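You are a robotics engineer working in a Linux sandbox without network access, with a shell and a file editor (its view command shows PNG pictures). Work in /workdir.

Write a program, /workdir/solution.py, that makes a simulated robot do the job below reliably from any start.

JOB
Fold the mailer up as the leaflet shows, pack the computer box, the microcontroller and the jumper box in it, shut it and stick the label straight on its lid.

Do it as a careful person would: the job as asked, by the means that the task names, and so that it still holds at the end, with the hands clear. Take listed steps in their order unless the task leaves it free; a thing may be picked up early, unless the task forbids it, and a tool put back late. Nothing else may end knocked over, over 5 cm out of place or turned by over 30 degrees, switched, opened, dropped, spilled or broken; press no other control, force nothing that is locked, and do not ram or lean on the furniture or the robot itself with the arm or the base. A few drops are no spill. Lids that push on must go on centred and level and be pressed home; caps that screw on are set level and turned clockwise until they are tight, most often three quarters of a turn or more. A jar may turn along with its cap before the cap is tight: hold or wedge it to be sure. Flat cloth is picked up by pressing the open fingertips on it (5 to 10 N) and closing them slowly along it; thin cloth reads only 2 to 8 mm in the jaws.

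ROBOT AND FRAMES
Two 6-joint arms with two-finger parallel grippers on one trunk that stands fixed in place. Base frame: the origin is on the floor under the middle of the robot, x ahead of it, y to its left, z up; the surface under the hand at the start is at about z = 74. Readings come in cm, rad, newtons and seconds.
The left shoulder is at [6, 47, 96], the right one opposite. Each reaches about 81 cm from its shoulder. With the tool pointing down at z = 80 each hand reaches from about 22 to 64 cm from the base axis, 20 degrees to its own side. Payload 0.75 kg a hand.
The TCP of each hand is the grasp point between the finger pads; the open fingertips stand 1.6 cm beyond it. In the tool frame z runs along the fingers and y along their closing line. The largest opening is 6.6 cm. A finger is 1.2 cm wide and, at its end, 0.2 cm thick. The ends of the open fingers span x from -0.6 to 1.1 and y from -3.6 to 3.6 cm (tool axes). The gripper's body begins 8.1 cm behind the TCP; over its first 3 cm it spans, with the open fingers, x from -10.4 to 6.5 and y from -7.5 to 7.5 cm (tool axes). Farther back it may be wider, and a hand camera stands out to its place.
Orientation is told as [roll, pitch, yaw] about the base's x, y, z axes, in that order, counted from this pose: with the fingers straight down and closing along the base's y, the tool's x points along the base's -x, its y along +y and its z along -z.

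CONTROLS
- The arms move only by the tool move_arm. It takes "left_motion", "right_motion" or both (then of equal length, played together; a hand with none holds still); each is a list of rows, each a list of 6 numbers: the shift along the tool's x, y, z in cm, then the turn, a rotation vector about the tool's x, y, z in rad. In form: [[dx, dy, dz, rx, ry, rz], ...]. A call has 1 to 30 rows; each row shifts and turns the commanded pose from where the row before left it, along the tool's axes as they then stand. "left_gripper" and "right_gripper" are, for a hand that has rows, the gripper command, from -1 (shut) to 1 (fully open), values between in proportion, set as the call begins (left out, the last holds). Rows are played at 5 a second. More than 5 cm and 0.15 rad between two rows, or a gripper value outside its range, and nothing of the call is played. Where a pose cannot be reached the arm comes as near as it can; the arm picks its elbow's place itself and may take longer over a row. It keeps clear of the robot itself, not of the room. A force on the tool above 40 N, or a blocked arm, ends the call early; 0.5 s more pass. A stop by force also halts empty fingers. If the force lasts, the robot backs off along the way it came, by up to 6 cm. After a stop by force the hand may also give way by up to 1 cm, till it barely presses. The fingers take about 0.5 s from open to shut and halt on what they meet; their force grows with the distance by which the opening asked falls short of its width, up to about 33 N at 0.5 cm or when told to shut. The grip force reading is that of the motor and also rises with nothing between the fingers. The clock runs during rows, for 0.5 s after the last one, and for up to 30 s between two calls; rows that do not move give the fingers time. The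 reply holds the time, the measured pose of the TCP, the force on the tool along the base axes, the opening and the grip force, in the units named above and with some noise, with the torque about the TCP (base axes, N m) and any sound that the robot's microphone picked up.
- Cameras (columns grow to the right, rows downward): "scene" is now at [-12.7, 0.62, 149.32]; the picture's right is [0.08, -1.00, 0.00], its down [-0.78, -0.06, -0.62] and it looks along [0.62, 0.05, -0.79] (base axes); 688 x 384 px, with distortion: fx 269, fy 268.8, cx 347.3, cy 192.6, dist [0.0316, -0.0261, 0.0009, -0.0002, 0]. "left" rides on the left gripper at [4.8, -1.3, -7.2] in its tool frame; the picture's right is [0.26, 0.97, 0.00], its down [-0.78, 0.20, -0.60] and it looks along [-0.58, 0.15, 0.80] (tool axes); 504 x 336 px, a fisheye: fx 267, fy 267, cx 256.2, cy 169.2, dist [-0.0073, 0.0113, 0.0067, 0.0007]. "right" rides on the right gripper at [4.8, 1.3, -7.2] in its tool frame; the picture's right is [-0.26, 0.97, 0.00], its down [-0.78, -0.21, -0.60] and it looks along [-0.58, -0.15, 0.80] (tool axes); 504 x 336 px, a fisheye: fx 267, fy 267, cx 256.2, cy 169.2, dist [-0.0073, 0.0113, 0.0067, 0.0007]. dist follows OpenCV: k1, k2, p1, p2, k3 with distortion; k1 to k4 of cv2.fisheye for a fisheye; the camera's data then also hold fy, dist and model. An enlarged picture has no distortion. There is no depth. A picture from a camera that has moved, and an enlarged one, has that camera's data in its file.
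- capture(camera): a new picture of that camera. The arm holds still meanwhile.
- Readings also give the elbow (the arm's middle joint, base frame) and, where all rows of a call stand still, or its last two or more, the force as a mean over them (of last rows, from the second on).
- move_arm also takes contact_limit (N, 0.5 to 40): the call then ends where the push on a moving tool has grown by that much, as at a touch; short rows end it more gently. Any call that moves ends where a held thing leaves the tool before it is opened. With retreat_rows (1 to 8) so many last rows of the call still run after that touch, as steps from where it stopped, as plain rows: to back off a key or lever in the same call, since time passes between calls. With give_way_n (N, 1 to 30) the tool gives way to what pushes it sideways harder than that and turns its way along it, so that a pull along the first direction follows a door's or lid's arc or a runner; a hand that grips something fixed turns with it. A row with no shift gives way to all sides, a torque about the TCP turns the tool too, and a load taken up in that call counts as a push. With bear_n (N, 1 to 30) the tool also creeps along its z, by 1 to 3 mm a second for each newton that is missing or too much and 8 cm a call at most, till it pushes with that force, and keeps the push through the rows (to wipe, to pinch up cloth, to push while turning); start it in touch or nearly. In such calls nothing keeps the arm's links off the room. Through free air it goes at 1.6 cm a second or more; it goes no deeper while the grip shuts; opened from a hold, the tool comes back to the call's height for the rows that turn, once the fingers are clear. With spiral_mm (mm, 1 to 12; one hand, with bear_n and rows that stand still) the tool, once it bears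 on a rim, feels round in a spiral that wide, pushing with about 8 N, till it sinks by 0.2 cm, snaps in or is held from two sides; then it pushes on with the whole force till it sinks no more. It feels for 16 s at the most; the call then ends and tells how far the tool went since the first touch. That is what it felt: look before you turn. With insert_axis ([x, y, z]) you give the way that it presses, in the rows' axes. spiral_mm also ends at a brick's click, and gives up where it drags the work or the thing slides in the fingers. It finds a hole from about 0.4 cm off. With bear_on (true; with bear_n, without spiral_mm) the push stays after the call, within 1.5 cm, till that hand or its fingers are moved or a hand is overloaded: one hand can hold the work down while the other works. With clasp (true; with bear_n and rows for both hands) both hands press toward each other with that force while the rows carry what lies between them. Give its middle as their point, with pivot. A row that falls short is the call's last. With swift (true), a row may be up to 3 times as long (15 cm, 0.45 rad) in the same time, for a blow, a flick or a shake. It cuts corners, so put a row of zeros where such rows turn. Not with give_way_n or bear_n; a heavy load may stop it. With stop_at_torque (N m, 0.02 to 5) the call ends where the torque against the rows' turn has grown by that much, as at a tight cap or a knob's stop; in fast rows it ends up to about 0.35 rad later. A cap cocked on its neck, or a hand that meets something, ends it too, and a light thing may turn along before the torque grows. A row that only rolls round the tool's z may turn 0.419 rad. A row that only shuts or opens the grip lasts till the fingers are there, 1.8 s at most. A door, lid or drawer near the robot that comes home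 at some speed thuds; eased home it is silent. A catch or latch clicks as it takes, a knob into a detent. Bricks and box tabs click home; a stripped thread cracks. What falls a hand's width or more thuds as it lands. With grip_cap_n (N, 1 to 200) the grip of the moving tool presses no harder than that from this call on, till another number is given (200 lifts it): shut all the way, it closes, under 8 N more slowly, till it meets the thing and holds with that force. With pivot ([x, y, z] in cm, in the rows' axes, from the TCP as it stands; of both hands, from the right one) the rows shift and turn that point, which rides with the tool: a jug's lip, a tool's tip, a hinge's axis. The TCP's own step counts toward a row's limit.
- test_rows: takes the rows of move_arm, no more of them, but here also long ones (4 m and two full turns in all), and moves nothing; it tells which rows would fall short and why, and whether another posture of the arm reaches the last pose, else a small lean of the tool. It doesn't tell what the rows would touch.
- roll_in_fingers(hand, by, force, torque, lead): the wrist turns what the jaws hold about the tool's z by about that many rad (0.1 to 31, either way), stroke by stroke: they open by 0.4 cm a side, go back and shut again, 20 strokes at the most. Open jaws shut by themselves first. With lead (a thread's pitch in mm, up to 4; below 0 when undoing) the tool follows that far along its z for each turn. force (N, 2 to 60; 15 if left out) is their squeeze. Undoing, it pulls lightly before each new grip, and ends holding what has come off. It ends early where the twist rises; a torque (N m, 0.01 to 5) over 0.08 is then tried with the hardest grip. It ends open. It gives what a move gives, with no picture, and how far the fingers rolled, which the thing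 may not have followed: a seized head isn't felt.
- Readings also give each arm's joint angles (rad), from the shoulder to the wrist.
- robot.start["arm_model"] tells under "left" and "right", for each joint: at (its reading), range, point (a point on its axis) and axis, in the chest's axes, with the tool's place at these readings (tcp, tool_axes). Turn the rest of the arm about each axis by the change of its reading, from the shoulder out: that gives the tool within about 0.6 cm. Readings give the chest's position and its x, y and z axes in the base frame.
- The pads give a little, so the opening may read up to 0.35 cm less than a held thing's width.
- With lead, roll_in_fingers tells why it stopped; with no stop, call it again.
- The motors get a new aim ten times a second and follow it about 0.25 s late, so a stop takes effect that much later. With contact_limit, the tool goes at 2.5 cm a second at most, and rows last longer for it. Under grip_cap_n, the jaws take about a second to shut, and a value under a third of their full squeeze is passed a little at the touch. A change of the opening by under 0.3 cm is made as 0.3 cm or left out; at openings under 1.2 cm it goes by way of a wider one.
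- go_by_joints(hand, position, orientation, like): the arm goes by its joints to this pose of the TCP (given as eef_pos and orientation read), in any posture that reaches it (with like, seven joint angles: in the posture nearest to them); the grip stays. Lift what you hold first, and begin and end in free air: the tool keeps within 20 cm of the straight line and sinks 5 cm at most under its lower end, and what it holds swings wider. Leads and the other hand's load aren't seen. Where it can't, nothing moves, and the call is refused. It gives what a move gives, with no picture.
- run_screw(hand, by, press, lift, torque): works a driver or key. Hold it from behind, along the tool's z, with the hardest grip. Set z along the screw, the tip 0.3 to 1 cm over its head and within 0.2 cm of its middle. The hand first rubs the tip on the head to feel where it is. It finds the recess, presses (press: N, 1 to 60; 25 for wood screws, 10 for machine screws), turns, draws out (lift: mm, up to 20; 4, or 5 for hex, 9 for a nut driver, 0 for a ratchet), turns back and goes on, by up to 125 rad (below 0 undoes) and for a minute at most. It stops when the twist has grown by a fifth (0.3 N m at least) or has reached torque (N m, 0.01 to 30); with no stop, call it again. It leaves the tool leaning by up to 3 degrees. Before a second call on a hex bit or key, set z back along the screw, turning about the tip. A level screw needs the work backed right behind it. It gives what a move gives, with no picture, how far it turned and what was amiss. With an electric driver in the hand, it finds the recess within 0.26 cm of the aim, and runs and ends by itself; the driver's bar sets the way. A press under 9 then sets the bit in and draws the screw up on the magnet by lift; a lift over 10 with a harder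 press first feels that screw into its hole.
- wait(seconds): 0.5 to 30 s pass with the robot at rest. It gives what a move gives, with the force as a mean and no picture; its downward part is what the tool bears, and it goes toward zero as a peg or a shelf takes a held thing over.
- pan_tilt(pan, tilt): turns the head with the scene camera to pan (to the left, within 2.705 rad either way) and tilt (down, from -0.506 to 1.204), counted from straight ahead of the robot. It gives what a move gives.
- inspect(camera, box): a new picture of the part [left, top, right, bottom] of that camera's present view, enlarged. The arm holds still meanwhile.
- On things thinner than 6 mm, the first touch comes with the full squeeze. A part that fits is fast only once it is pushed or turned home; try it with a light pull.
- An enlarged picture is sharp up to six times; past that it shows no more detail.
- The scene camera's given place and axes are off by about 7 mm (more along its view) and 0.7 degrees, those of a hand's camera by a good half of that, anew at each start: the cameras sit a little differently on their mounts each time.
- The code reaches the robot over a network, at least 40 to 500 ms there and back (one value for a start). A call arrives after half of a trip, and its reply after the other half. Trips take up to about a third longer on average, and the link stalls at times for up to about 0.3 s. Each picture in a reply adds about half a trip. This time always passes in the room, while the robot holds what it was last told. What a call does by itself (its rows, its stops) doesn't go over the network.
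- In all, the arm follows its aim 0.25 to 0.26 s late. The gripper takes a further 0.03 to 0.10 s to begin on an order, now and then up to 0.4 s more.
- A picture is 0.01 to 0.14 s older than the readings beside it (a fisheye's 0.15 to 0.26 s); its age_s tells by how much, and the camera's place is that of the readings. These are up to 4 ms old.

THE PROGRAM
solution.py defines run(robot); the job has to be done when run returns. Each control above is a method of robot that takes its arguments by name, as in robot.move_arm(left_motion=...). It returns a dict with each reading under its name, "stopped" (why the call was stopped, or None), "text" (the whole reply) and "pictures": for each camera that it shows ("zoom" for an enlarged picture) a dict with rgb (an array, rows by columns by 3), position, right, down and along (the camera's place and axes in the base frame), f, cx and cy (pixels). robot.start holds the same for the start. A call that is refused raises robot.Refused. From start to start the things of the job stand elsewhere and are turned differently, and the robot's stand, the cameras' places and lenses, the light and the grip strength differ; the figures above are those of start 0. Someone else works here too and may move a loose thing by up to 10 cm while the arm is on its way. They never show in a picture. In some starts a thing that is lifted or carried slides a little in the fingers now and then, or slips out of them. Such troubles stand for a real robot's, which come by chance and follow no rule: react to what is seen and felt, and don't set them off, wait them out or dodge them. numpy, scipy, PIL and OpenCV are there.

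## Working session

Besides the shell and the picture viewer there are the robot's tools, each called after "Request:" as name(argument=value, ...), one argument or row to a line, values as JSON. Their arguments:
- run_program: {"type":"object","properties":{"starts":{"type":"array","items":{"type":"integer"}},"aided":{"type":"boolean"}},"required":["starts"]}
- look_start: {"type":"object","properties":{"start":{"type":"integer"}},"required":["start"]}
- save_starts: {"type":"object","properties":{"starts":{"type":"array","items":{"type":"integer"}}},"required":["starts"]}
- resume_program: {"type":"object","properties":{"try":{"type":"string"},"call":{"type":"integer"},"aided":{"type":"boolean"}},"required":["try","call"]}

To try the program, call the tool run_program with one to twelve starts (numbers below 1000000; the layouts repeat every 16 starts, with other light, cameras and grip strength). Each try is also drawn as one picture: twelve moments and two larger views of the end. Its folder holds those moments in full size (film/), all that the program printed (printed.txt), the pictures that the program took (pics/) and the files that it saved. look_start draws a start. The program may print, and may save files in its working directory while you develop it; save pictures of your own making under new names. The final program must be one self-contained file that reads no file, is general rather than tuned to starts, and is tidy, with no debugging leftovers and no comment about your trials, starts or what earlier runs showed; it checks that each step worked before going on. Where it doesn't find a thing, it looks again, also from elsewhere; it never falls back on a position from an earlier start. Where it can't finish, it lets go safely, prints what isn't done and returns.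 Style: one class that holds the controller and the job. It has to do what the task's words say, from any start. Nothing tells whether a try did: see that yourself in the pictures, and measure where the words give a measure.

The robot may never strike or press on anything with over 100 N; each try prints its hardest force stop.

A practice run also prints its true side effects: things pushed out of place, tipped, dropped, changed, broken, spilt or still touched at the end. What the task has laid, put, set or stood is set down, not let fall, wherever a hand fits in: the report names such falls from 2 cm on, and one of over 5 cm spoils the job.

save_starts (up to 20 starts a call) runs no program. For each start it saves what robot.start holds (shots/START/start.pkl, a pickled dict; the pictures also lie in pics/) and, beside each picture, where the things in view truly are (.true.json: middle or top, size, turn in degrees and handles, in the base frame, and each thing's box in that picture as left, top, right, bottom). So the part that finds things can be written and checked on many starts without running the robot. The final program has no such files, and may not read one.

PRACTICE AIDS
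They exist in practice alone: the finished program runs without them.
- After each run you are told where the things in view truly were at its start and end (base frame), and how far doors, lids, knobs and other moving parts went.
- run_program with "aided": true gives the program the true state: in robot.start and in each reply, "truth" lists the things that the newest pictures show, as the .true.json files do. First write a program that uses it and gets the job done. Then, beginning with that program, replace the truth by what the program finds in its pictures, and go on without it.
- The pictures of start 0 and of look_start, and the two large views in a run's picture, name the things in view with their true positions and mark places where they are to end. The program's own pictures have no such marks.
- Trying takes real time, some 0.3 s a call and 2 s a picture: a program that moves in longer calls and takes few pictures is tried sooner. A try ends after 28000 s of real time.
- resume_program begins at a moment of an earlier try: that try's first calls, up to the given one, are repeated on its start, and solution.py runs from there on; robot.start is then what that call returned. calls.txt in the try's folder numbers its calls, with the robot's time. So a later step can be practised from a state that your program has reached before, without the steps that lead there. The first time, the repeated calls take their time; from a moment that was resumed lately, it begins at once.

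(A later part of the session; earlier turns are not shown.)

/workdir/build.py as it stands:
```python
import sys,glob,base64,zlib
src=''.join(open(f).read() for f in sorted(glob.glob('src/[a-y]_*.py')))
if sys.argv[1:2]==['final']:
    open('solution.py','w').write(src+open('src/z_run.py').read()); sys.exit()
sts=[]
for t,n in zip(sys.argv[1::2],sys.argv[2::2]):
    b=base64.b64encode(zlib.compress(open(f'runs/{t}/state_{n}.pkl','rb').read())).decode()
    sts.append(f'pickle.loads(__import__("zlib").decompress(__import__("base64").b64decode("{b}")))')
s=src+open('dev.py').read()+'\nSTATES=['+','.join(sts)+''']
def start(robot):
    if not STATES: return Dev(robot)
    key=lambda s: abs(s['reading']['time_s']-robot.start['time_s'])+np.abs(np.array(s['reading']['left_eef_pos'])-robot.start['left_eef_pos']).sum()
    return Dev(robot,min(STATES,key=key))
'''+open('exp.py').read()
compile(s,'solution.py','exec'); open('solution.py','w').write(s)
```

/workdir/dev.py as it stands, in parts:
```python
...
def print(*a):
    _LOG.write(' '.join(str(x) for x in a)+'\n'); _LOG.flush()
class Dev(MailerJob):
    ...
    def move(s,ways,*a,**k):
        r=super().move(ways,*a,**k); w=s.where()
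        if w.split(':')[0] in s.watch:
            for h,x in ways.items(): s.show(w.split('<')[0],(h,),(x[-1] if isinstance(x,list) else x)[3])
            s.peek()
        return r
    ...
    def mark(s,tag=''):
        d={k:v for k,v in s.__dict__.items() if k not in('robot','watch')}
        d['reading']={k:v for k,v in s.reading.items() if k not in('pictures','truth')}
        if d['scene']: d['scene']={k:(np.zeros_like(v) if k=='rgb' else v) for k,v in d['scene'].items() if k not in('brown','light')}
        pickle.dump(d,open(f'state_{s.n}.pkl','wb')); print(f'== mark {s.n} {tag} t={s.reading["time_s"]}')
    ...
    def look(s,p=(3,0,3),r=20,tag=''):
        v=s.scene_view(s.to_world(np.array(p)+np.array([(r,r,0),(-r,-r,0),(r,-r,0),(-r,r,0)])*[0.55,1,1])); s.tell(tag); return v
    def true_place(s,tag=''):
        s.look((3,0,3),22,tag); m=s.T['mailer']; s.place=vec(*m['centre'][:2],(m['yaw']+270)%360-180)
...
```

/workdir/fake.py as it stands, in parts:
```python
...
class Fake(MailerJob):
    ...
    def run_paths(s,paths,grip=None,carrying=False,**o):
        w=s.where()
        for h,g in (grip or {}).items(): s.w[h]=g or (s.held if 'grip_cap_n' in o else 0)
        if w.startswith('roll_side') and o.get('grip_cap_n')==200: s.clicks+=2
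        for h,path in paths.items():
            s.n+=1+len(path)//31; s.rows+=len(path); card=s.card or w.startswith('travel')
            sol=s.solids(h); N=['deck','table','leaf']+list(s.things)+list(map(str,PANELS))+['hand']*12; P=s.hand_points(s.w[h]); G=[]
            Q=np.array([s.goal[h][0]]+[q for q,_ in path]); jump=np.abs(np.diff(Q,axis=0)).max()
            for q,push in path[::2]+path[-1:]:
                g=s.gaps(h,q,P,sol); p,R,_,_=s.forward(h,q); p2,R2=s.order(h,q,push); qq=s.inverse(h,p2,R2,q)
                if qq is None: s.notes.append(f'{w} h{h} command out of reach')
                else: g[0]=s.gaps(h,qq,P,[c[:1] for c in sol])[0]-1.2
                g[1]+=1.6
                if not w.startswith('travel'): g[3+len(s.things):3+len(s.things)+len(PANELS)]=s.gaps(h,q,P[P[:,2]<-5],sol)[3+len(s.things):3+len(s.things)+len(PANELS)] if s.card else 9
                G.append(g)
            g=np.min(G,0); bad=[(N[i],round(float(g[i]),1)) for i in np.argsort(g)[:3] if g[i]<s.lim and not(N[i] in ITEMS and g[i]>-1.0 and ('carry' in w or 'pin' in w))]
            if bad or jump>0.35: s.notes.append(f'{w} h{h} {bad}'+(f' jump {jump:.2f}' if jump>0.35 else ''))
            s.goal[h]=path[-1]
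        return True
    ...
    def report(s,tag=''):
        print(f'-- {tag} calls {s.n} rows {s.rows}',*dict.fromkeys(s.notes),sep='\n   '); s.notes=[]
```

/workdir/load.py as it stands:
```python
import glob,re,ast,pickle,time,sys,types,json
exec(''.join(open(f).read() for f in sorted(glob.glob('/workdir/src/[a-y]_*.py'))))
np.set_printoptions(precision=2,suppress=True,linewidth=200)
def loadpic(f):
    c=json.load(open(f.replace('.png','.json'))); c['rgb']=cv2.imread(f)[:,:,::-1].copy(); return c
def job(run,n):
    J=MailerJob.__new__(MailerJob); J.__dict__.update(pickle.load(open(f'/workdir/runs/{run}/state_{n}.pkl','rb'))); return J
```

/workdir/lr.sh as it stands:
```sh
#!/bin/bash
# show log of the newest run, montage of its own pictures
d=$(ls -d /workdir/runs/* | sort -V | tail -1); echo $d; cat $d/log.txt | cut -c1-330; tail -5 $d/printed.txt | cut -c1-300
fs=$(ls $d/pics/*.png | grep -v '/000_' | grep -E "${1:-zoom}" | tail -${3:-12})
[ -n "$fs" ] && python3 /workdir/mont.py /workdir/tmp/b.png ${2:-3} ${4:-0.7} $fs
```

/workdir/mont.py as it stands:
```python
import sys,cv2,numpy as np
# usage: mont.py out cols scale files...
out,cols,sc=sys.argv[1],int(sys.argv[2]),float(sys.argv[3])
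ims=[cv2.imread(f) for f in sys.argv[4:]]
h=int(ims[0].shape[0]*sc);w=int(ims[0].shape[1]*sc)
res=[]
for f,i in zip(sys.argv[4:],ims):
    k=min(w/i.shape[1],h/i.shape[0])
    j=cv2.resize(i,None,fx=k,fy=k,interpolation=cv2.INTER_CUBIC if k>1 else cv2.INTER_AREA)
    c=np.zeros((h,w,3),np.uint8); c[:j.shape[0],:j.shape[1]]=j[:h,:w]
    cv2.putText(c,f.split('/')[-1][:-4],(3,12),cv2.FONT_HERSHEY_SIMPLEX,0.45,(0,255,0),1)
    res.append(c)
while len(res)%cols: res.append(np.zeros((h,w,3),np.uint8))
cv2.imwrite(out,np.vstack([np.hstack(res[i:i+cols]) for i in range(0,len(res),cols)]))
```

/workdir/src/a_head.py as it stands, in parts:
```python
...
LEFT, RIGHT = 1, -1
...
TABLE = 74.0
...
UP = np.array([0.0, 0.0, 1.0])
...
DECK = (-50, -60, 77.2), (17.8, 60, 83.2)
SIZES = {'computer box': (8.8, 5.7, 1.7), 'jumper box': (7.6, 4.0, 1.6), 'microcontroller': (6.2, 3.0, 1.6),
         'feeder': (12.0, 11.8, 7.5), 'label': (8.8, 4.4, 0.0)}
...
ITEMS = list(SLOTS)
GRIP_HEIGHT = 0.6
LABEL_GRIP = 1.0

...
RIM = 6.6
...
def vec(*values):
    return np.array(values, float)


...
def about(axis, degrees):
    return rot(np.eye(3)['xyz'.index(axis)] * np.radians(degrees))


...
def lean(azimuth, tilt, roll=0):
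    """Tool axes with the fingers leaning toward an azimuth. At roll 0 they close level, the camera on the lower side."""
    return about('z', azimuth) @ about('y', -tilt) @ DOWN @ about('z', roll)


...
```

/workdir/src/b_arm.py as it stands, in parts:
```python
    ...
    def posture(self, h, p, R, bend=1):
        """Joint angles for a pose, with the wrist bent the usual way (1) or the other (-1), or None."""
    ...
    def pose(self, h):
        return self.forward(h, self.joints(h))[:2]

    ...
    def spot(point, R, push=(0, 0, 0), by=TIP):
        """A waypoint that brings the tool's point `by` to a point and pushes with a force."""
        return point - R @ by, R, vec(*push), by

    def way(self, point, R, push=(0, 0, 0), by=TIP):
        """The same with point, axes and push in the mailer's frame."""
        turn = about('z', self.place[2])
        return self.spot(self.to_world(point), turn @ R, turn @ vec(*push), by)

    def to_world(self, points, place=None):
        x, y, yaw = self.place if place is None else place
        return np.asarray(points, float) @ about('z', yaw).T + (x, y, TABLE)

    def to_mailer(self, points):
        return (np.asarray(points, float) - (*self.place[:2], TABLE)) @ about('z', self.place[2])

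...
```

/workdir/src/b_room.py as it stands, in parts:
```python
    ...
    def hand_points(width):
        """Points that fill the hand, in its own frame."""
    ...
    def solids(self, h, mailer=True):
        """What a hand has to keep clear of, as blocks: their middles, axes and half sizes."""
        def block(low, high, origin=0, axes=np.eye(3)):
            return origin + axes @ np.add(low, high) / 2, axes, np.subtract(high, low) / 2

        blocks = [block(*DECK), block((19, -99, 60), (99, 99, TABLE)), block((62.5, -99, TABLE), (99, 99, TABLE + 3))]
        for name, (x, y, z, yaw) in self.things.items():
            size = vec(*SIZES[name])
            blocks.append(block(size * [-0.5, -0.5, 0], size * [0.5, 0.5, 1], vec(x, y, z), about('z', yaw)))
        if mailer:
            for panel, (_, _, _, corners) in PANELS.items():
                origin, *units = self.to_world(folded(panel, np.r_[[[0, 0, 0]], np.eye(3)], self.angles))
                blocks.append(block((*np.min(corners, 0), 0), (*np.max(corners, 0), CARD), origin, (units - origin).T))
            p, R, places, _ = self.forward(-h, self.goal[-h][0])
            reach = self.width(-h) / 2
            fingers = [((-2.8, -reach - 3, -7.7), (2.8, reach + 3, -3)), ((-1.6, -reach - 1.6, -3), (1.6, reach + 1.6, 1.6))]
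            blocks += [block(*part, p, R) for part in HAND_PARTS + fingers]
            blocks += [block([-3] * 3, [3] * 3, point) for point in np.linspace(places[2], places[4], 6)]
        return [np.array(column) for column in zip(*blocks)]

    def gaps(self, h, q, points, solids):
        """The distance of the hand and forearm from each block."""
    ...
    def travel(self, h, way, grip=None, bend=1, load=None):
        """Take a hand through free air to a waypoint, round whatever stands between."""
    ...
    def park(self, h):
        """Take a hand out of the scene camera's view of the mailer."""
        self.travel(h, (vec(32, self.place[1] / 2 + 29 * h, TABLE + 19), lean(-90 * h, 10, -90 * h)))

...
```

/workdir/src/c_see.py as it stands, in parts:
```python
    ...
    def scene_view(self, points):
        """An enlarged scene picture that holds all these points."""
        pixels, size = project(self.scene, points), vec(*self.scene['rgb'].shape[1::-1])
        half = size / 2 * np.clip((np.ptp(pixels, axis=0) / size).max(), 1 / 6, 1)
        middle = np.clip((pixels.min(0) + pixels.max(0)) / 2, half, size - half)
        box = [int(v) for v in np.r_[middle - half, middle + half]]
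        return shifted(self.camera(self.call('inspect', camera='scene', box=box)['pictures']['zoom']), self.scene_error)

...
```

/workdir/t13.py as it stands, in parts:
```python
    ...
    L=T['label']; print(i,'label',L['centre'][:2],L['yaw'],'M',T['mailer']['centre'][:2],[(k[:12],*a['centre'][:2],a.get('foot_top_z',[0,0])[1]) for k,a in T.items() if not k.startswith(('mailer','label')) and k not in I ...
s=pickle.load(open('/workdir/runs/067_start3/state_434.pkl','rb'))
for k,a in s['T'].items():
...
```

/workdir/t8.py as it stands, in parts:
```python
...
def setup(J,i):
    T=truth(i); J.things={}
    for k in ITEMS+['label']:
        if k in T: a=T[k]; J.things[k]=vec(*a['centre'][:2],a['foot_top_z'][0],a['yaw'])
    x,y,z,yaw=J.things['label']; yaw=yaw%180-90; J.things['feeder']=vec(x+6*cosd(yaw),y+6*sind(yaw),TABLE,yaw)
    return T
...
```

View /workdir/tmp/b.png

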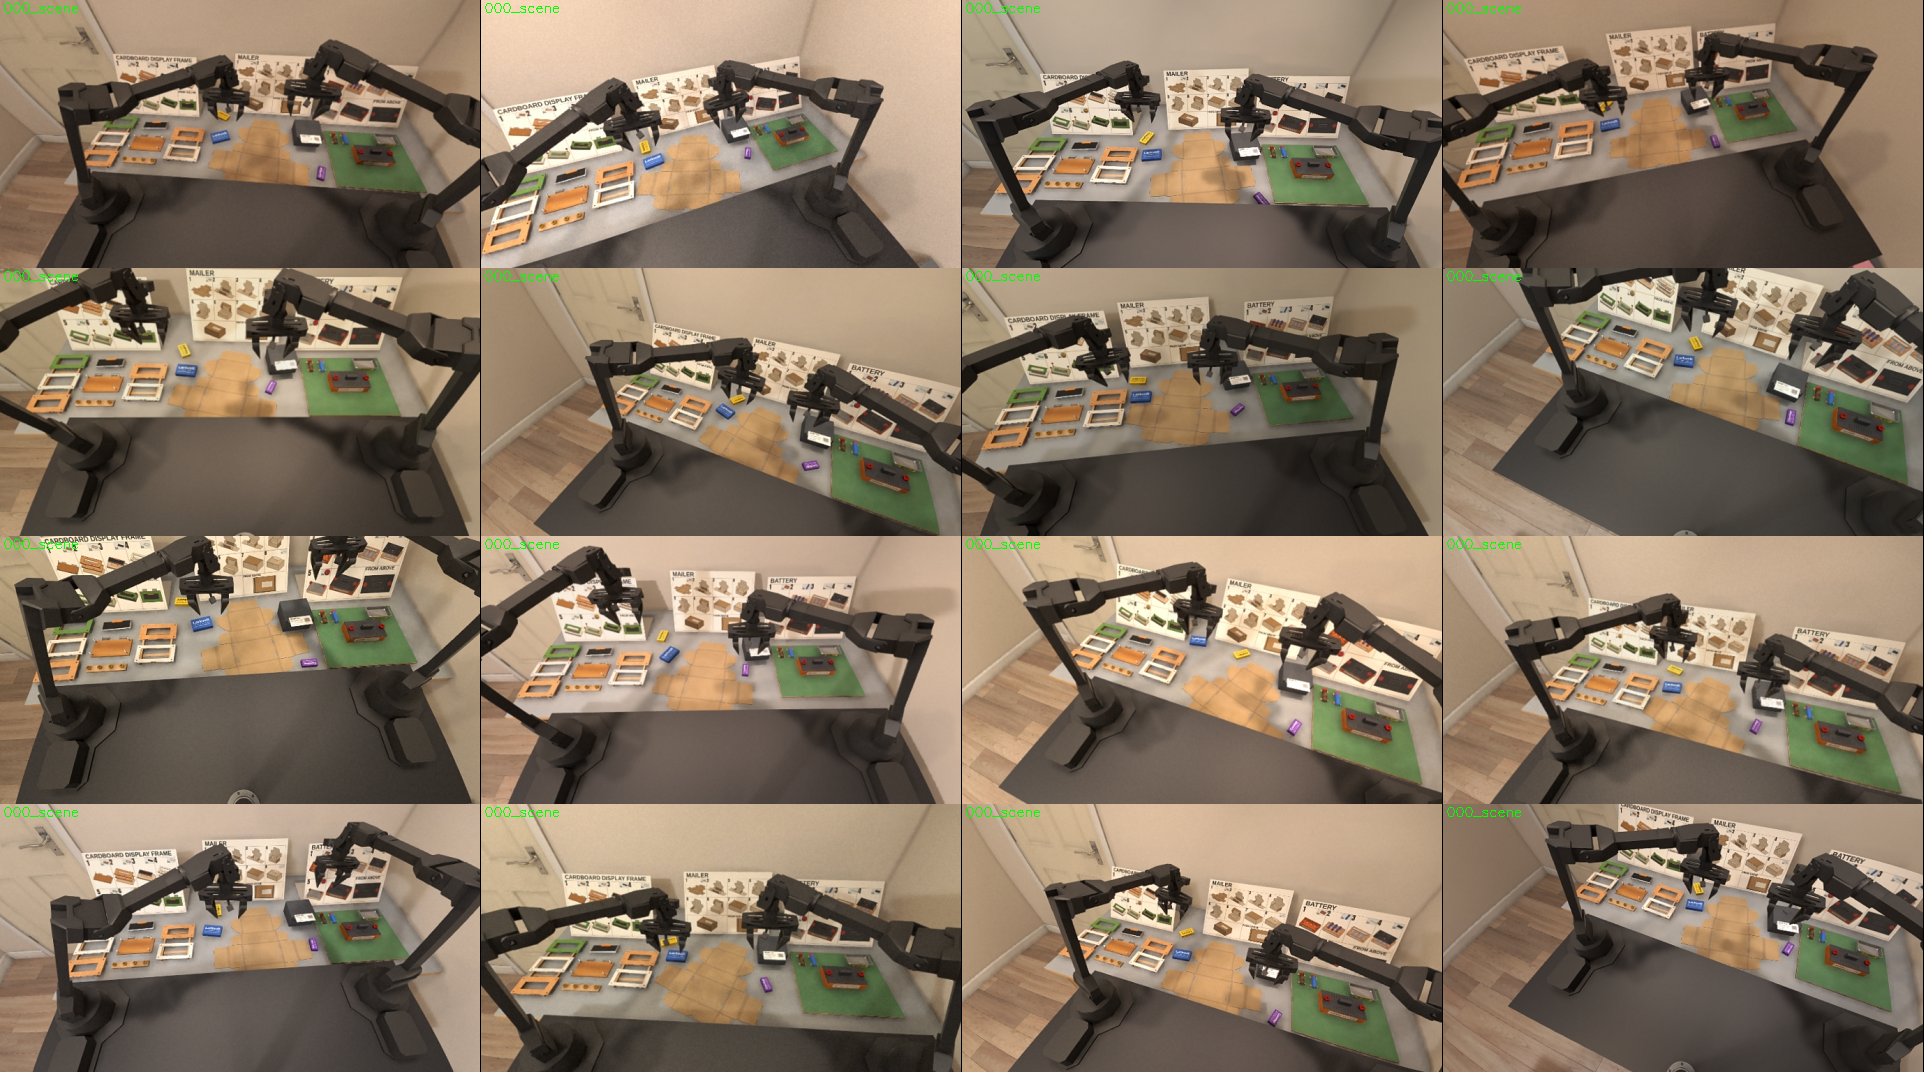

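```bash
cd /workdir && cat > src/i_label.py <<'E'

    # ---- labelling ----

    def label_hold(self, middle, yaw, bend, shift=(0, 0, 0)):
        """A waypoint that has the near right corner of a level label in the jaws, bent up by an angle."""
        turn = about('z', yaw)
        R = turn @ about('x', -bend) @ about('z', -LABEL_SLANT) @ lean(90, 90, 90)
        return self.spot(middle + turn @ (vec(*LABEL_GRIP, 0) + shift), R, by=vec(0.35, 0, 1.5))

    def peel_label(self):
        """Pinch the label by its free corner and peel it off the feeder from that end."""
        x, y, z, yaw = self.things.pop('label')

        def at(bend, *shift):
            return self.label_hold(vec(x, y, z), yaw + 90, bend, shift or (0, 0, 0))

        self.travel(RIGHT, at(30, -3, -3.5, 2.2), 3)
        self.move({RIGHT: [at(30, -1.5, -1.7, 0.7), at(30)]}, speed=4, rest=1)
        self.move({RIGHT: at(30)}, rest=4, grip={RIGHT: 0}, grip_cap_n=200)
        self.move({RIGHT: [at(28, 0, 0.1, 1), at(25, 0, 0.4, 2.5), at(22, 0, 0.6, 4.5)]}, speed=2.5, carrying=True)
        self.move({RIGHT: at(22, -2, 1, 8)}, speed=6, carrying=True)

    def lay_label(self):
        """Lay the label on the lid from its free end, rub it down and draw the fingers out."""
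        def at(bend, *shift):
            return self.label_hold(self.to_world((*LABEL_PLACE, RIM)), self.place[2], bend, shift)

        def dab(y, z, force=0):
            return self.way((LABEL_PLACE[0], LABEL_PLACE[1] + y, RIM + z), lean(-90, 25, -90), -force * UP)

        self.travel(RIGHT, at(22, 0, 0.6, 7), load=np.zeros((1, 3)))
        self.move({RIGHT: at(22, 0, 0.6, 4.5)}, speed=5, rest=2, carrying=True)
        self.move({RIGHT: [at(22, 0, 0.6, 3), at(22, 0, 0.3, 1.8), at(24, 0, 0.1, 0.8)]}, speed=2, rest=1, carrying=True)
        self.travel(LEFT, dab(3.7, 3), 0)
        self.move({LEFT: [dab(3.7, 0.8), dab(3.7, 0.2, 4), dab(3.7, 0.6), dab(2, 0.6), dab(2, 0.2, 4), dab(2, 0.6), dab(0.5, 0.8), dab(0.5, 0.2, 5)]}, speed=3, rest=1)
        self.move({RIGHT: at(24, 0, 0.1, 0.8)}, grip={RIGHT: 0.8}, rest=2)
        self.move({RIGHT: [at(24, -1, -1.2, 1), at(24, -2.5, -3, 1.6)]}, speed=2)
        self.move({RIGHT: at(24, -5, -7, 6)})
        self.move({LEFT: [dab(y, z, force) for y in (-1, -2.4, -3.8) for z, force in ((1, 0), (0.2, 5), (1, 0))]}, speed=3)
        self.move({LEFT: dab(-3.8, 6)})
E
sed -i 's/^LABEL_GRIP = 1.0/LABEL_GRIP, LABEL_SLANT, LABEL_PLACE = (-1.1, -3.3), 40, (0.0, -2.05)/' src/a_head.py
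python3 - <<'E'
s=open('/workdir/src/b_room.py').read()
s=s.replace("""        if mailer:
            for panel""","""        if 'feeder' in self.things:
            y = self.things['feeder'][1]
            blocks += [block((20, -99, TABLE), (70, y - gap, TABLE + height)) for gap, height in NEIGHBOURS]
        if mailer:
            for panel""")
open('/workdir/src/b_room.py','w').write(s)
s=open('/workdir/src/a_head.py').read()
s=s.replace("SIZES = {","NEIGHBOURS = [(7, 1.2), (11, 3.2), (17.5, 7.2)]\nSIZES = {")
open('/workdir/src/a_head.py','w').write(s)
s=open('/workdir/fake.py').read()
s=s.replace("+list(s.things)+list(map","+list(s.things)+['mat','cells','case']+list(map").replace("3+len(s.things)","6+len(s.things)")
open('/workdir/fake.py','w').write(s)
E
cat > t11.py <<'E'
from fake import *
from t8 import setup
for i in range(16):
    c=Fake('067_start3',434); setup(c,i); c.things={k:v for k,v in c.things.items() if k not in ITEMS}
    c.place=vec(33.3,np.clip(c.things['feeder'][1]+6+19,-4,6),-5)
    try:
        c.park(1); c.park(-1); c.notes=[]; c.peel_label(); q=c.goal[-1][0]; c.lay_label()
    except Setback as e: print(e)
    c.report(f'{i} {q}')
E
python3 t11.py | cut -c1-200
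```

```text
-- 0 [ 0.15  0.16  2.7   2.36  1.08 -1.62] calls 18 rows 181
   travel:485<peel_label:1055 h-1 [('case', -0.1)]
   peel_label:1056 h-1 [('case', -0.3), ('feeder', 0.7), ('cells', 0.7)]
   peel_label:1057 h-1 [('case', 0.6), ('feeder', 0.7), ('cells', 0.7)]
   peel_label:1058 h-1 [('case', 0.7), ('feeder', 0.7)]
   lay_label:1070 h-1 [('deck', 0.7)]
   lay_label:1071 h-1 [('deck', -1.6)]
   lay_label:1074 h-1 [('deck', -1.6)]
   lay_label:1075 h-1 [('deck', -2.6)]
   lay_label:1076 h-1 [('deck', -2.0)]
-- 1 [-0.15  0.29  2.42  1.98  1.08 -1.42] calls 18 rows 179
   travel:485<peel_label:1055 h-1 [('case', -0.1)]
   peel_label:1056 h-1 [('case', -0.3), ('feeder', 0.7), ('cells', 0.7)]
   peel_label:1057 h-1 [('case', 0.6), ('feeder', 0.7), ('cells', 0.7)]
   peel_label:1058 h-1 [('case', 0.7), ('feeder', 0.7)]
   lay_label:1070 h-1 [('deck', 0.5)]
   lay_label:1071 h-1 [('deck', -1.6)]
   lay_label:1074 h-1 [('deck', -1.6)]
   lay_label:1075 h-1 [('deck', -2.8)]
   lay_label:1076 h-1 [('deck', -2.0)]
-- 2 [ 0.4   0.25  2.52  2.46  0.97 -1.58] calls 18 rows 179
   travel:485<peel_label:1055 h-1 [('case', -0.6)]
   peel_label:1056 h-1 [('case', -0.9), ('feeder', 0.7), ('cells', 0.7)]
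   peel_label:1057 h-1 [('case', -0.7), ('feeder', 0.7), ('cells', 0.7)]
   peel_label:1058 h-1 [('case', -0.5), ('feeder', 0.7)]
   lay_label:1071 h-1 [('deck', -1.6)]
   lay_label:1074 h-1 [('deck', -1.6)]
   lay_label:1075 h-1 [('deck', -2.4)]
   lay_label:1076 h-1 [('deck', -2.0)]
-- 3 [ 0.12  0.33  2.35  2.07  1.02 -1.4 ] calls 18 rows 177
   travel:485<peel_label:1055 h-1 [('case', -1.0)]
   peel_label:1056 h-1 [('case', -1.3), ('feeder', 0.7), ('cells', 0.7)]
   peel_label:1057 h-1 [('case', -0.7), ('feeder', 0.7), ('cells', 0.7)]
   peel_label:1058 h-1 [('case', -0.5), ('feeder', 0.7)]
   lay_label:1071 h-1 [('deck', -1.6)]
   lay_label:1074 h-1 [('deck', -1.6)]
   lay_label:1075 h-1 [('deck', -2.4)]
   lay_label:1076 h-1 [('deck', -2.0)]
-- 4 [ 0.41  0.25  2.51  2.49  0.96 -1.59] calls 18 rows 179
   travel:485<peel_label:1055 h-1 [('case', -0.6)]
   peel_label:1056 h-1 [('case', -0.8), ('feeder', 0.7), ('cells', 0.7)]
   peel_label:1057 h-1 [('case', -0.5), ('feeder', 0.7), ('cells', 0.7)]
   peel_label:1058 h-1 [('case', -0.4), ('feeder', 0.7)]
   lay_label:1071 h-1 [('deck', -1.6)]
   lay_label:1074 h-1 [('deck', -1.6)]
   lay_label:1075 h-1 [('deck', -2.4)]
   lay_label:1076 h-1 [('deck', -2.0)]
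-- 5 [ 0.5   0.21  2.59  2.73  0.97 -1.69] calls 18 rows 182
   travel:485<peel_label:1055 h-1 [('case', -0.1)]
   peel_label:1056 h-1 [('case', -0.3), ('feeder', 0.7), ('cells', 0.7)]
   peel_label:1057 h-1 [('case', 0.6), ('feeder', 0.7), ('cells', 0.7)]
   peel_label:1058 h-1 [('case', 0.7), ('feeder', 0.7)]
   lay_label:1071 h-1 [('deck', -1.6)]
   lay_label:1074 h-1 [('deck', -1.6)]
   lay_label:1075 h-1 [('deck', -2.4)]
   lay_label:1076 h-1 [('deck', -2.0)]
-- 6 [ 0.19  0.31  2.38  2.23  0.97 -1.46] calls 18 rows 177
   travel:485<peel_label:1055 h-1 [('case', -0.6)]
   peel_label:1056 h-1 [('case', -0.8), ('feeder', 0.7), ('cells', 0.7)]
   peel_label:1057 h-1 [('case', -0.3), ('feeder', 0.7), ('cells', 0.7)]
   peel_label:1058 h-1 [('case', -0.3), ('feeder', 0.7)]
   lay_label:1071 h-1 [('deck', -1.6)]
   lay_label:1074 h-1 [('deck', -1.6)]
   lay_label:1075 h-1 [('deck', -2.4)]
   lay_label:1076 h-1 [('deck', -2.0)]
-- 7 [ 0.73  0.2   2.63  3.12  0.96 -1.82] calls 18 rows 187
   travel:485<peel_label:1055 h-1 [('case', 0.6)]
   peel_label:1056 h-1 [('case', 0.3), ('feeder', 0.7), ('cells', 0.7)]
   peel_label:1057 h-1 [('feeder', 0.7), ('cells', 0.7)]
   peel_label:1058 h-1 [('feeder', 0.7)]
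   lay_label:1071 h-1 [('deck', -1.6)]
   lay_label:1074 h-1 [('deck', -1.6)]
   lay_label:1075 h-1 [('deck', -2.4)]
   lay_label:1076 h-1 [('deck', -2.0)]
-- 8 [ 0.03  0.18  2.66  2.15  1.1  -1.57] calls 18 rows 179
   travel:485<peel_label:1055 h-1 [('case', -0.6)]
   peel_label:1056 h-1 [('case', -0.8), ('feeder', 0.7), ('cells', 0.7)]
   peel_label:1057 h-1 [('case', -0.2), ('feeder', 0.7), ('cells', 0.7)]
   peel_label:1058 h-1 [('case', -0.1), ('feeder', 0.7)]
   lay_label:1070 h-1 [('deck', 0.7)]
   lay_label:1071 h-1 [('deck', -1.6)]
   lay_label:1074 h-1 [('deck', -1.6)]
   lay_label:1075 h-1 [('deck', -2.7)]
   lay_label:1076 h-1 [('deck', -2.0)]
-- 9 [ 0.35  0.31  2.37  2.43  0.91 -1.52] calls 18 rows 178
   travel:485<peel_label:1055 h-1 [('case', -0.6)]
   peel_label:1056 h-1 [('case', -0.8), ('feeder', 0.7), ('cells', 0.7)]
   peel_label:1057 h-1 [('case', -0.2), ('feeder', 0.7), ('cells', 0.7)]
   peel_label:1058 h-1 [('case', -0.1), ('feeder', 0.7)]
   lay_label:1071 h-1 [('deck', -1.6)]
   lay_label:1074 h-1 [('deck', -1.6)]
   lay_label:1075 h-1 [('deck', -2.4)]
   lay_label:1076 h-1 [('deck', -2.0)]
-- 10 [ 0.43  0.26  2.49  2.55  0.94 -1.6 ] calls 18 rows 179
   travel:485<peel_label:1055 h-1 [('case', -0.6)]
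   peel_label:1056 h-1 [('case', -0.8), ('feeder', 0.7), ('cells', 0.7)]
   peel_label:1057 h-1 [('case', -0.2), ('feeder', 0.7), ('cells', 0.7)]
   peel_label:1058 h-1 [('case', -0.1), ('feeder', 0.7)]
   lay_label:1071 h-1 [('deck', -1.6)]
   lay_label:1074 h-1 [('deck', -1.6)]
   lay_label:1075 h-1 [('deck', -2.4)]
   lay_label:1076 h-1 [('deck', -2.0)]
-- 11 [ 0.39  0.25  2.51  2.48  0.96 -1.59] calls 18 rows 179
   travel:485<peel_label:1055 h-1 [('case', -0.6)]
   peel_label:1056 h-1 [('case', -0.8), ('feeder', 0.7), ('cells', 0.7)]
   peel_label:1057 h-1 [('case', -0.3), ('feeder', 0.7), ('cells', 0.7)]
   peel_label:1058 h-1 [('case', -0.3), ('feeder', 0.7)]
   lay_label:1071 h-1 [('deck', -1.6)]
   lay_label:1074 h-1 [('deck', -1.6)]
   lay_label:1075 h-1 [('deck', -2.4)]
   lay_label:1076 h-1 [('deck', -2.0)]
-- 12 [-0.22  0.22  2.58  1.91  1.14 -1.49] calls 18 rows 179
   travel:485<peel_label:1055 h-1 [('case', -0.2)]
   peel_label:1056 h-1 [('case', -0.4), ('feeder', 0.7), ('cells', 0.7)]
   peel_label:1057 h-1 [('case', 0.2), ('feeder', 0.7), ('cells', 0.7)]
   peel_label:1058 h-1 [('case', 0.3), ('feeder', 0.7)]
   lay_label:1070 h-1 [('deck', 0.5)]
   lay_label:1071 h-1 [('deck', -1.6)]
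   lay_label:1074 h-1 [('deck', -1.6)]
   lay_label:1075 h-1 [('deck', -2.8)]
   lay_label:1076 h-1 [('deck', -2.0)]
-- 13 [ 0.44  0.32  2.35  2.64  0.86 -1.6 ] calls 18 rows 179
   travel:485<peel_label:1055 h-1 [('case', -0.0)]
   peel_label:1056 h-1 [('case', -0.3), ('feeder', 0.7), ('cells', 0.7)]
   peel_label:1057 h-1 [('feeder', 0.7), ('cells', 0.7), ('case', 0.8)]
   peel_label:1058 h-1 [('feeder', 0.7)]
   lay_label:1071 h-1 [('deck', -1.6)]
   lay_label:1074 h-1 [('deck', -1.6)]
   lay_label:1075 h-1 [('deck', -2.4)]
   lay_label:1076 h-1 [('deck', -2.0)]
-- 14 [ 0.77  0.28  2.46  3.06  0.87 -1.79] calls 18 rows 182
   travel:485<peel_label:1055 h-1 [('case', -0.0)]
   peel_label:1056 h-1 [('case', -0.3), ('feeder', 0.7), ('cells', 0.7)]
   peel_label:1057 h-1 [('feeder', 0.7), ('cells', 0.7), ('case', 0.8)]
   peel_label:1058 h-1 [('feeder', 0.7)]
   lay_label:1071 h-1 [('deck', -1.6)]
   lay_label:1074 h-1 [('deck', -1.6)]
   lay_label:1075 h-1 [('deck', -2.4)]
   lay_label:1076 h-1 [('deck', -2.0)]
-- 15 [ 0.17  0.29  2.42  2.16  1.01 -1.45] calls 18 rows 177
   travel:485<peel_label:1055 h-1 [('case', -0.8)]
   peel_label:1056 h-1 [('case', -1.0), ('feeder', 0.7), ('cells', 0.7)]
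   peel_label:1057 h-1 [('case', -0.7), ('feeder', 0.7), ('cells', 0.7)]
   peel_label:1058 h-1 [('case', -0.5), ('feeder', 0.7)]
   lay_label:1071 h-1 [('deck', -1.6)]
   lay_label:1074 h-1 [('deck', -1.6)]
   lay_label:1075 h-1 [('deck', -2.4)]
   lay_label:1076 h-1 [('deck', -2.0)]
```

```bash
cd /workdir && cat > t14.py <<'E'
from fake import *
from t8 import setup
import load
c=Fake('067_start3',434)
for roll in (90,-90):
 for sl in (10,20,30):
  for b in (30,38,46):
    G=[];Q=[];D=[]
    for i in (1,3,7,12,14):
        setup(c,i); c.things={k:v for k,v in c.things.items() if k not in ITEMS}; x,y,z,yaw=c.things.pop('label')
        def at(m,yaw,b,sh=(0,0,0)):
            t=about('z',yaw); return c.spot(m+t@(vec(-1.3,-3.3,0)+sh),t@about('x',-b)@about('z',-sl)@lean(90,90,roll),by=vec(.35,0,1.5))
        q=c.posture(-1,*at(vec(x,y,z),yaw+90,b)[:2])
        if q is None: G.append([-9]*4); Q.append(9); continue
        sol=c.solids(-1,False); G.append(np.minimum(c.gaps(-1,q,c.hand_points(2.6),sol),c.gaps(-1,q,c.hand_points(0),sol))[3:]); Q.append(np.abs(q[[3,5]]).max())
        q=c.posture(-1,*at(vec(33.3,-2,80.6),-5,b,(-1,-2,1))[:2]); D.append(c.gaps(-1,q,c.hand_points(1),sol)[0])
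    print(roll,sl,b,np.min(G,0),round(max(Q),2),'deck',round(min(D),1))
E
python3 t14.py
```

```text
90 10 30 [ 0.38  4.11  2.11 -0.76] 1.97 deck 4.2
90 10 38 [0.52 5.21 3.71 0.42] 1.88 deck 4.7
90 10 46 [0.55 5.28 4.87 1.69] 1.69 deck 5.1
90 20 30 [ 0.77  3.76  1.76 -0.67] 2.35 deck 2.6
90 20 38 [0.77 5.17 3.29 0.38] 2.33 deck 2.9Traceback (most recent call last):
  File "/workdir/t14.py", line 16, in <module>
    q=c.posture(-1,*at(vec(33.3,-2,80.6),-5,b,(-1,-2,1))[:2]); D.append(c.gaps(-1,q,c.hand_points(1),sol)[0])
                                                                        ~~~~~~^^^^^^^^^^^^^^^^^^^^^^^^^^^
  File "<string>", line 424, in gaps
  File "<string>", line 181, in forward
TypeError: 'NoneType' object is not subscriptable
```

```bash
cd /workdir && cat > t14.py <<'E'
from fake import *
from t8 import setup
c=Fake('067_start3',434)
for roll in (90,):
 for sl in (5,15,25,35):
  for b in (38,46):
    G=[];Q=[];D=[];Q2=[]
    for i in (1,3,7,12,14):
        setup(c,i); c.things={k:v for k,v in c.things.items() if k not in ITEMS}; x,y,z,yaw=c.things.pop('label')
        def at(m,yaw,b,sh=(0,0,0)):
            t=about('z',yaw); return c.spot(m+t@(vec(-1.3,-3.3,0)+sh),t@about('x',-b)@about('z',-sl)@lean(90,90,roll),by=vec(.35,0,1.5))
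        q=c.posture(-1,*at(vec(x,y,z),yaw+90,b)[:2])
        if q is None: Q.append(None); continue
        sol=c.solids(-1,False); G.append(np.minimum(c.gaps(-1,q,c.hand_points(2.6),sol),c.gaps(-1,q,c.hand_points(0),sol))[3:]); Q.append(q[3:5].round(1).tolist())
    for X,Y,W in ((33.3,2,0),(33.3,-6,-10),(39,2,0),(39,-6,-10)):
        q=c.posture(-1,*at(vec(X,Y,80.6),W,25,(-1,-2,1))[:2]); Q2.append(None if q is None else q[3:5].round(1).tolist()+[round(float(c.gaps(-1,q,c.hand_points(1),sol)[0]),1)])
    print(sl,b,np.min(G,0).round(1),*Q,'|',*Q2)
E
python3 t14.py
```

```text
5 38 [0.3 5.2 3.9 0.6] [1.1, 1.1] [1.1, 1.1] [1.7, 0.8] [1.1, 1.1] [1.6, 0.7] | [2.3, 0.8, 6.2] [2.5, 0.9, 3.6] [2.1, 0.8, 11.9] [2.3, 0.9, 9.3]
5 46 [0.4 5.3 5.  1.8] [1.0, 1.0] [1.0, 1.0] [1.5, 0.6] [1.0, 1.0] [1.4, 0.6] | [2.3, 0.8, 6.2] [2.5, 0.9, 3.6] [2.1, 0.8, 11.9] [2.3, 0.9, 9.3]
15 38 [0.7 5.2 3.5 0.3] [1.3, 1.0] [1.3, 0.9] [2.1, 0.7] [1.3, 1.0] [2.0, 0.6] | [2.6, 0.8, 4.5] [2.9, 1.0, 2.1] [2.4, 0.8, 10.2] [2.7, 0.9, 7.8]
15 46 [0.7 5.3 4.8 1.6] [1.2, 0.9] [1.2, 0.8] [2.0, 0.5] [1.2, 0.9] [1.8, 0.5] | [2.6, 0.8, 4.5] [2.9, 1.0, 2.1] [2.4, 0.8, 10.2] [2.7, 0.9, 7.8]
25 38 [0.8 5.  3.  0.3] [1.6, 0.9] [1.6, 0.8] [2.6, 0.7] [1.6, 0.9] [2.5, 0.6] | [3.0, 0.9, 3.0] None [2.8, 0.8, 8.4] [3.0, 0.9, 5.5]
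25 46 [0.8 5.2 4.5 1.4] [1.5, 0.7] [1.5, 0.7] [2.6, 0.5] [1.5, 0.8] [2.4, 0.4] | [3.0, 0.9, 3.0] None [2.8, 0.8, 8.4] [3.0, 0.9, 5.5]
35 38 [0.8 4.4 2.4 0.1] [1.9, 0.9] [2.0, 0.8] [3.0, 0.8] [1.9, 0.9] [2.9, 0.7] | [-2.9, 0.9, 1.9] [-2.7, 1.1, 0.1] None [-2.9, 1.0, 3.3]
35 46 [0.8 5.2 3.8 1.2] [1.9, 0.7] [2.0, 0.7] None [1.9, 0.8] [3.1, 0.5] | [-2.9, 0.9, 1.9] [-2.7, 1.1, 0.1] None [-2.9, 1.0, 3.3]
```

```bash
cd /workdir && python3 - <<'E'
s=open('/workdir/src/i_label.py').read()
a=s.index("        self.travel(RIGHT, at(30, -3"); b=s.index("    def lay_label")
s=s[:a]+"""        self.travel(RIGHT, at(45, -1.5, -3, 3.5), 2.6)
        self.move({RIGHT: [at(45, -0.7, -1.2, 1.2), at(45)]}, speed=4, rest=1)
        self.move({RIGHT: at(45)}, rest=4, grip={RIGHT: 0}, grip_cap_n=200)
        self.move({RIGHT: [at(40, 0, 0.1, 1), at(34, 0, 0.5, 2.5), at(30, 0, 1.1, 5)]}, speed=2.5, carrying=True)
        self.move({RIGHT: at(30, -2, 1.5, 9)}, speed=6, carrying=True)

"""+s[b:]
s=s.replace("at(22, 0, 0.6, 7)","at(30, 0, 1.1, 8)").replace("at(22, 0, 0.6, 4.5)}, speed=5","at(30, 0, 1.1, 5.3)}, speed=5").replace("[at(22, 0, 0.6, 3), at(22, 0, 0.3, 1.8), at(24, 0, 0.1, 0.8)]","[at(30, 0, 1.1, 3.8), at(30, 0, 0.5, 2.2), at(30, 0, 0.15, 0.8)]")
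s=s.replace("at(24, 0, 0.1, 0.8)","at(30, 0, 0.15, 0.8)").replace("[at(24, -1, -1.2, 1), at(24, -2.5, -3, 1.6)]","[at(30, -0.3, -1.2, 1.1), at(30, -1, -3, 1.8)]").replace("at(24, -5, -7, 6)","at(35, -1, -8, 7)")
open('/workdir/src/i_label.py','w').write(s)
E
sed -i 's/= (-1.1, -3.3), 40,/= (-1.3, -3.4), 15,/' src/a_head.py; sed -i 's/for i in range(16)/for i in (3,7,12)/' t11.py; python3 t11.py | cut -c1-150
cat > exp.py <<'E'
@guarded
def run(c):
    def peek():
        c.scene_view(c.pose(-1)[0]+np.array([(9,14,0),(-5,-6,-4)])); a=c.T['label']; f=c.T.get('label feeder'); m=c.T['mailer']
        print('    ',c.to_mailer(a['centre']).round(2),a['yaw']+90-c.place[2],a['tilt'],a['foot_top_z'],f and f['centre'],m['centre'],m['yaw'])
    c.peek=peek; c.watch=('peel_label','lay_label')
    c.true_place(); c.park(1); c.peel_label(); del c.peek; c.mark('peeled'); c.peek=peek; c.lay_label(); c.park(1); c.park(-1); c.look((0,0,6),10); peek()
E
python3 build.py 069_start3 442
```

```text
-- 3 [ 0.07  0.35  2.01  1.32  1.09 -0.82] calls 17 rows 134
   peel_label:1056 h-1 [('feeder', 0.7)]
   peel_label:1057 h-1 [('feeder', 0.7)]
-- 7 [ 0.44  0.09  2.43  1.96  0.7  -1.06] calls 17 rows 134
   peel_label:1056 h-1 [('feeder', 0.7)]
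   peel_label:1057 h-1 [('feeder', 0.7)]
-- 12 [-0.22  0.2   2.26  1.26  1.17 -0.97] calls 17 rows 135
   peel_label:1056 h-1 [('feeder', 0.7)]
   peel_label:1057 h-1 [('feeder', 0.7)]
```

Request:
resume_program(
  try="069_start3",
  call=442,
  aided=true,
)

```text
start 3: the program ran to its end; ended at 816 s after 35 calls; force stops 0; side effects: none; picture: runs/072_start3/film.png
truly, at the start (base frame, cm): mailer middle [34.5, -0.3, 74.1], turned -94.0 degrees; computer box middle [49.2, 21.6, 74.8], turned -86.0 degrees; mailer inside top [34.9, -0.3, 74.3], turned -94.0 degrees; microcontroller middle [29.3, -25.9, 74.8], turned 1.0 degrees; jumper box middle [62.8, 24.2, 74.8], turned -38.0 degrees; label middle [47.9, -23.3, 81.6], turned -80.0 degrees; mailer left wall top middle [35.7, 15.2, 74.1], turned to 0.0 degrees (shut 90.0, open 0.0); mailer left outer wall middle [35.4, 11.7, 74.1], turned to -0.0 degrees (shut 90.0, open 0.0); mailer left inner wall middle [35.9, 18.6, 74.1], turned to 0.0 degrees (shut 90.0, open 0.0); mailer left back ear middle [44.0, 10.0, 74.1], turned to 0.0 degrees (shut 90.0, open 0.0); mailer left front ear middle [26.7, 11.4, 74.1], turned to -0.0 degrees (shut 90.0, open 0.0); mailer right inner wall middle [33.1, -19.1, 74.1], turned to 0.0 degrees (shut 90.0, open 0.0); mailer right wall top middle [33.4, -15.7, 74.1], turned to 0.0 degrees (shut 90.0, open 0.0); mailer right outer wall middle [33.6, -12.2, 74.1], turned to -0.0 degrees (shut 90.0, open 0.0); mailer left lid wing middle [52.7, 8.4, 74.1], turned to 0.0 degrees (shut 90.0, open 0.0); mailer back wall middle [43.3, -0.9, 74.1], turned to -0.0 degrees (shut 90.0, open 0.0)
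truly, at the end (base frame, cm): label middle [40.0, -1.7, 80.4], turned -103.0 degrees; white frame sheet middle [38.5, 37.0, 75.4], turned -92.0 degrees; red thumb nut middle [42.5, -42.8, 79.3], turned -90.0 degrees; sheet rest middle [44.0, 37.0, 74.6], turned -90.0 degrees; mailer right wall top middle [39.0, -8.1, 80.4], turned to 93.5 degrees (shut 90.0, open 0.0); mailer left wall top middle [41.8, 8.7, 80.4], turned to 91.5 degrees (shut 90.0, open 0.0); battery case lid middle [42.5, -49.0, 79.7], turned -90.0 degrees; brown spacer sheet middle [49.5, 37.0, 75.4], turned -91.0 degrees; scorched cell middle [52.0, -35.1, 75.9], turned -90.0 degrees; mailer right outer wall middle [38.9, -8.4, 77.3], turned to 89.6 degrees (shut 90.0, open 0.0); brass thumb nut middle [33.5, 49.2, 75.4], turned 90.0 degrees; mailer right inner wall middle [39.0, -7.7, 77.3], turned to 85.9 degrees (shut 90.0, open 0.0); mailer right lid wing middle [39.3, -7.0, 77.9], turned to 97.7 degrees (shut 90.0, open 0.0); label feeder middle [53.9, -22.2, 77.7], turned -80.0 degrees; mailer left outer wall middle [41.9, 9.0, 77.3], turned to 89.6 degrees (shut 90.0, open 0.0); battery case middle [42.5, -49.0, 77.2], turned -90.0 degrees
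truly, parts that move: mailer left wall top turns from 90 (shut) to 0 (open) degrees: 0 at the start, 0 to 91.5 on the way, 91.5 at the end; mailer left outer wall turns from 90 (shut) to 0 (open) degrees: -0 at the start, -0 to 89.6 on the way, 89.6 at the end; mailer left inner wall turns from 90 (shut) to 0 (open) degrees: 0 at the start, 0 to 87.9 on the way, 87.9 at the end; mailer left back ear turns from 90 (shut) to 0 (open) degrees: 0 at the start, 0 to 0 on the way, 0 at the end; mailer left front ear turns from 90 (shut) to 0 (open) degrees: -0 at the start, -0 to 89.5 on the way, 89.5 at the end; mailer right inner wall turns from 90 (shut) to 0 (open) degrees: 0 at the start, 0 to 85.9 on the way, 85.9 at the end; mailer right wall top turns from 90 (shut) to 0 (open) degrees: 0 at the start, 0 to 93.5 on the way, 93.5 at the end; mailer right outer wall turns from 90 (shut) to 0 (open) degrees: -0 at the start, -0 to 89.6 on the way, 89.6 at the end
```

```bash
cd /workdir && ./lr.sh 'zoom|right' 4 16 0.6
```

```text
/workdir/runs/072_start3
       M [40.3, 0.6] -10.0  {}
[446] peel_label:1056 | r tip[ 11.6 -26.    7.5] d[ 0.  -0.1  0. ] F[-3. -1.  2.] w2.6
     [ 11.63 -22.22   7.6 ] 20.0 0 [81.5, 81.6] [53.9, -22.2, 77.7] [40.3, 0.6, 74.1] -100.0
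[448] peel_label:1057 | r tip[ 11.7 -25.9   8. ] d[ 0.1 -0.1  0.5] F[-4. -2. 10.] w0.4
     [ 11.6  -22.02   7.9 ] 21.0 7 [81.2, 82.7] [53.9, -22.2, 77.7] [40.3, 0.6, 74.1] -100.0
[450] peel_label:1058 | r tip[ 11.1 -24.8  12.6] d[-0.   0.   0.1] F[ 0.  0. -3.] w0.0
     [ 11.65 -21.71  10.3 ] 15.0 36 [81.8, 86.9] [53.9, -22.2, 77.7] [40.3, 0.6, 74.1] -100.0
[452] peel_label:1059 | r tip[  9.1 -25.1  16.5] d[-0.  0.  0.] F[ 5.  0. -4.] w0.0
     [  9.58 -22.07  14.3 ] 16.0 36 [85.7, 90.9] [53.9, -22.2, 77.7] [40.3, 0.6, 74.1] -100.0
== mark 453 peeled t=782.0
[455] lay_label:1070 | r tip[-1.2 -4.4 12. ] d[ 0.1 -0.   0.1] F[0. 0. 3.] w0.0
     [ 0.2  -1.69 10.  ] -5.0 36 [81.5, 86.6] [53.9, -22.2, 77.7] [40.3, 0.6, 74.1] -100.0
[457] lay_label:1071 | r tip[-1.2 -5.3  7.5] d[ 0.1 -0.   0.1] F[0. 1. 3.] w0.0
     [ 0.03 -1.92  7.2 ] -3.0 3 [80.3, 82.1] [53.9, -22.2, 77.7] [40.4, 0.5, 74.1] -100.0
[461] lay_label:1073 | l tip[-0.1 -1.3  6.4] d[-0.   0.3 -0.4] F[1. 2. 8.] w0.0
     [ 0.05 -2.02  7.1 ] -3.0 2 [80.3, 81.9] [53.9, -22.2, 77.7] [40.4, 0.4, 74.1] -100.0
[463] lay_label:1074 | r tip[-1.2 -5.4  7.5] d[ 0.1 -0.1  0. ] F[1. 2. 1.] w0.8
     [ 0.09 -2.22  7.  ] -3.0 2 [80.3, 81.7] [53.9, -22.2, 77.7] [40.4, 0.3, 74.1] -100.0
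[465] lay_label:1075 | r tip[-2.3 -8.3  8.6] d[0.1 0.1 0.2] F[ 2.  3. -3.] w0.8
     [ 0.1  -2.32  6.4 ] -3.0 2 [80.3, 80.6] [53.9, -22.2, 77.7] [40.4, 0.3, 74.1] -100.0
[467] lay_label:1076 | r tip[ -2.2 -13.5  13.8] d[ 0.1 -0.   0.2] F[ 2.  2. -3.] w0.8
     [ 0.1  -2.32  6.4 ] -3.0 2 [80.3, 80.6] [53.9, -22.2, 77.7] [40.4, 0.3, 74.1] -100.0
[469] lay_label:1077 | l tip[ 0.3 -5.8  8.1] d[0.4 0.  0.5] F[ 3. -3. -3.] w0.0
     [ 0.1  -2.32  6.4 ] -3.0 2 [80.3, 80.5] [53.9, -22.2, 77.7] [40.4, 0.3, 74.1] -100.0
[471] lay_label:1078 | l tip[ 0.3 -5.7 12.9] d[0.3 0.1 0.3] F[ 1.  0. -4.] w0.0
     [ 0.1  -2.32  6.4 ] -3.0 2 [80.3, 80.5] [53.9, -22.2, 77.7] [40.4, 0.3, 74.1] -100.0
       M [40.4, 0.3] -10.0  {}
     [ 0.1  -2.32  6.4 ] -3.0 2 [80.3, 80.5] [53.9, -22.2, 77.7] [40.4, 0.3, 74.1] -100.0
```

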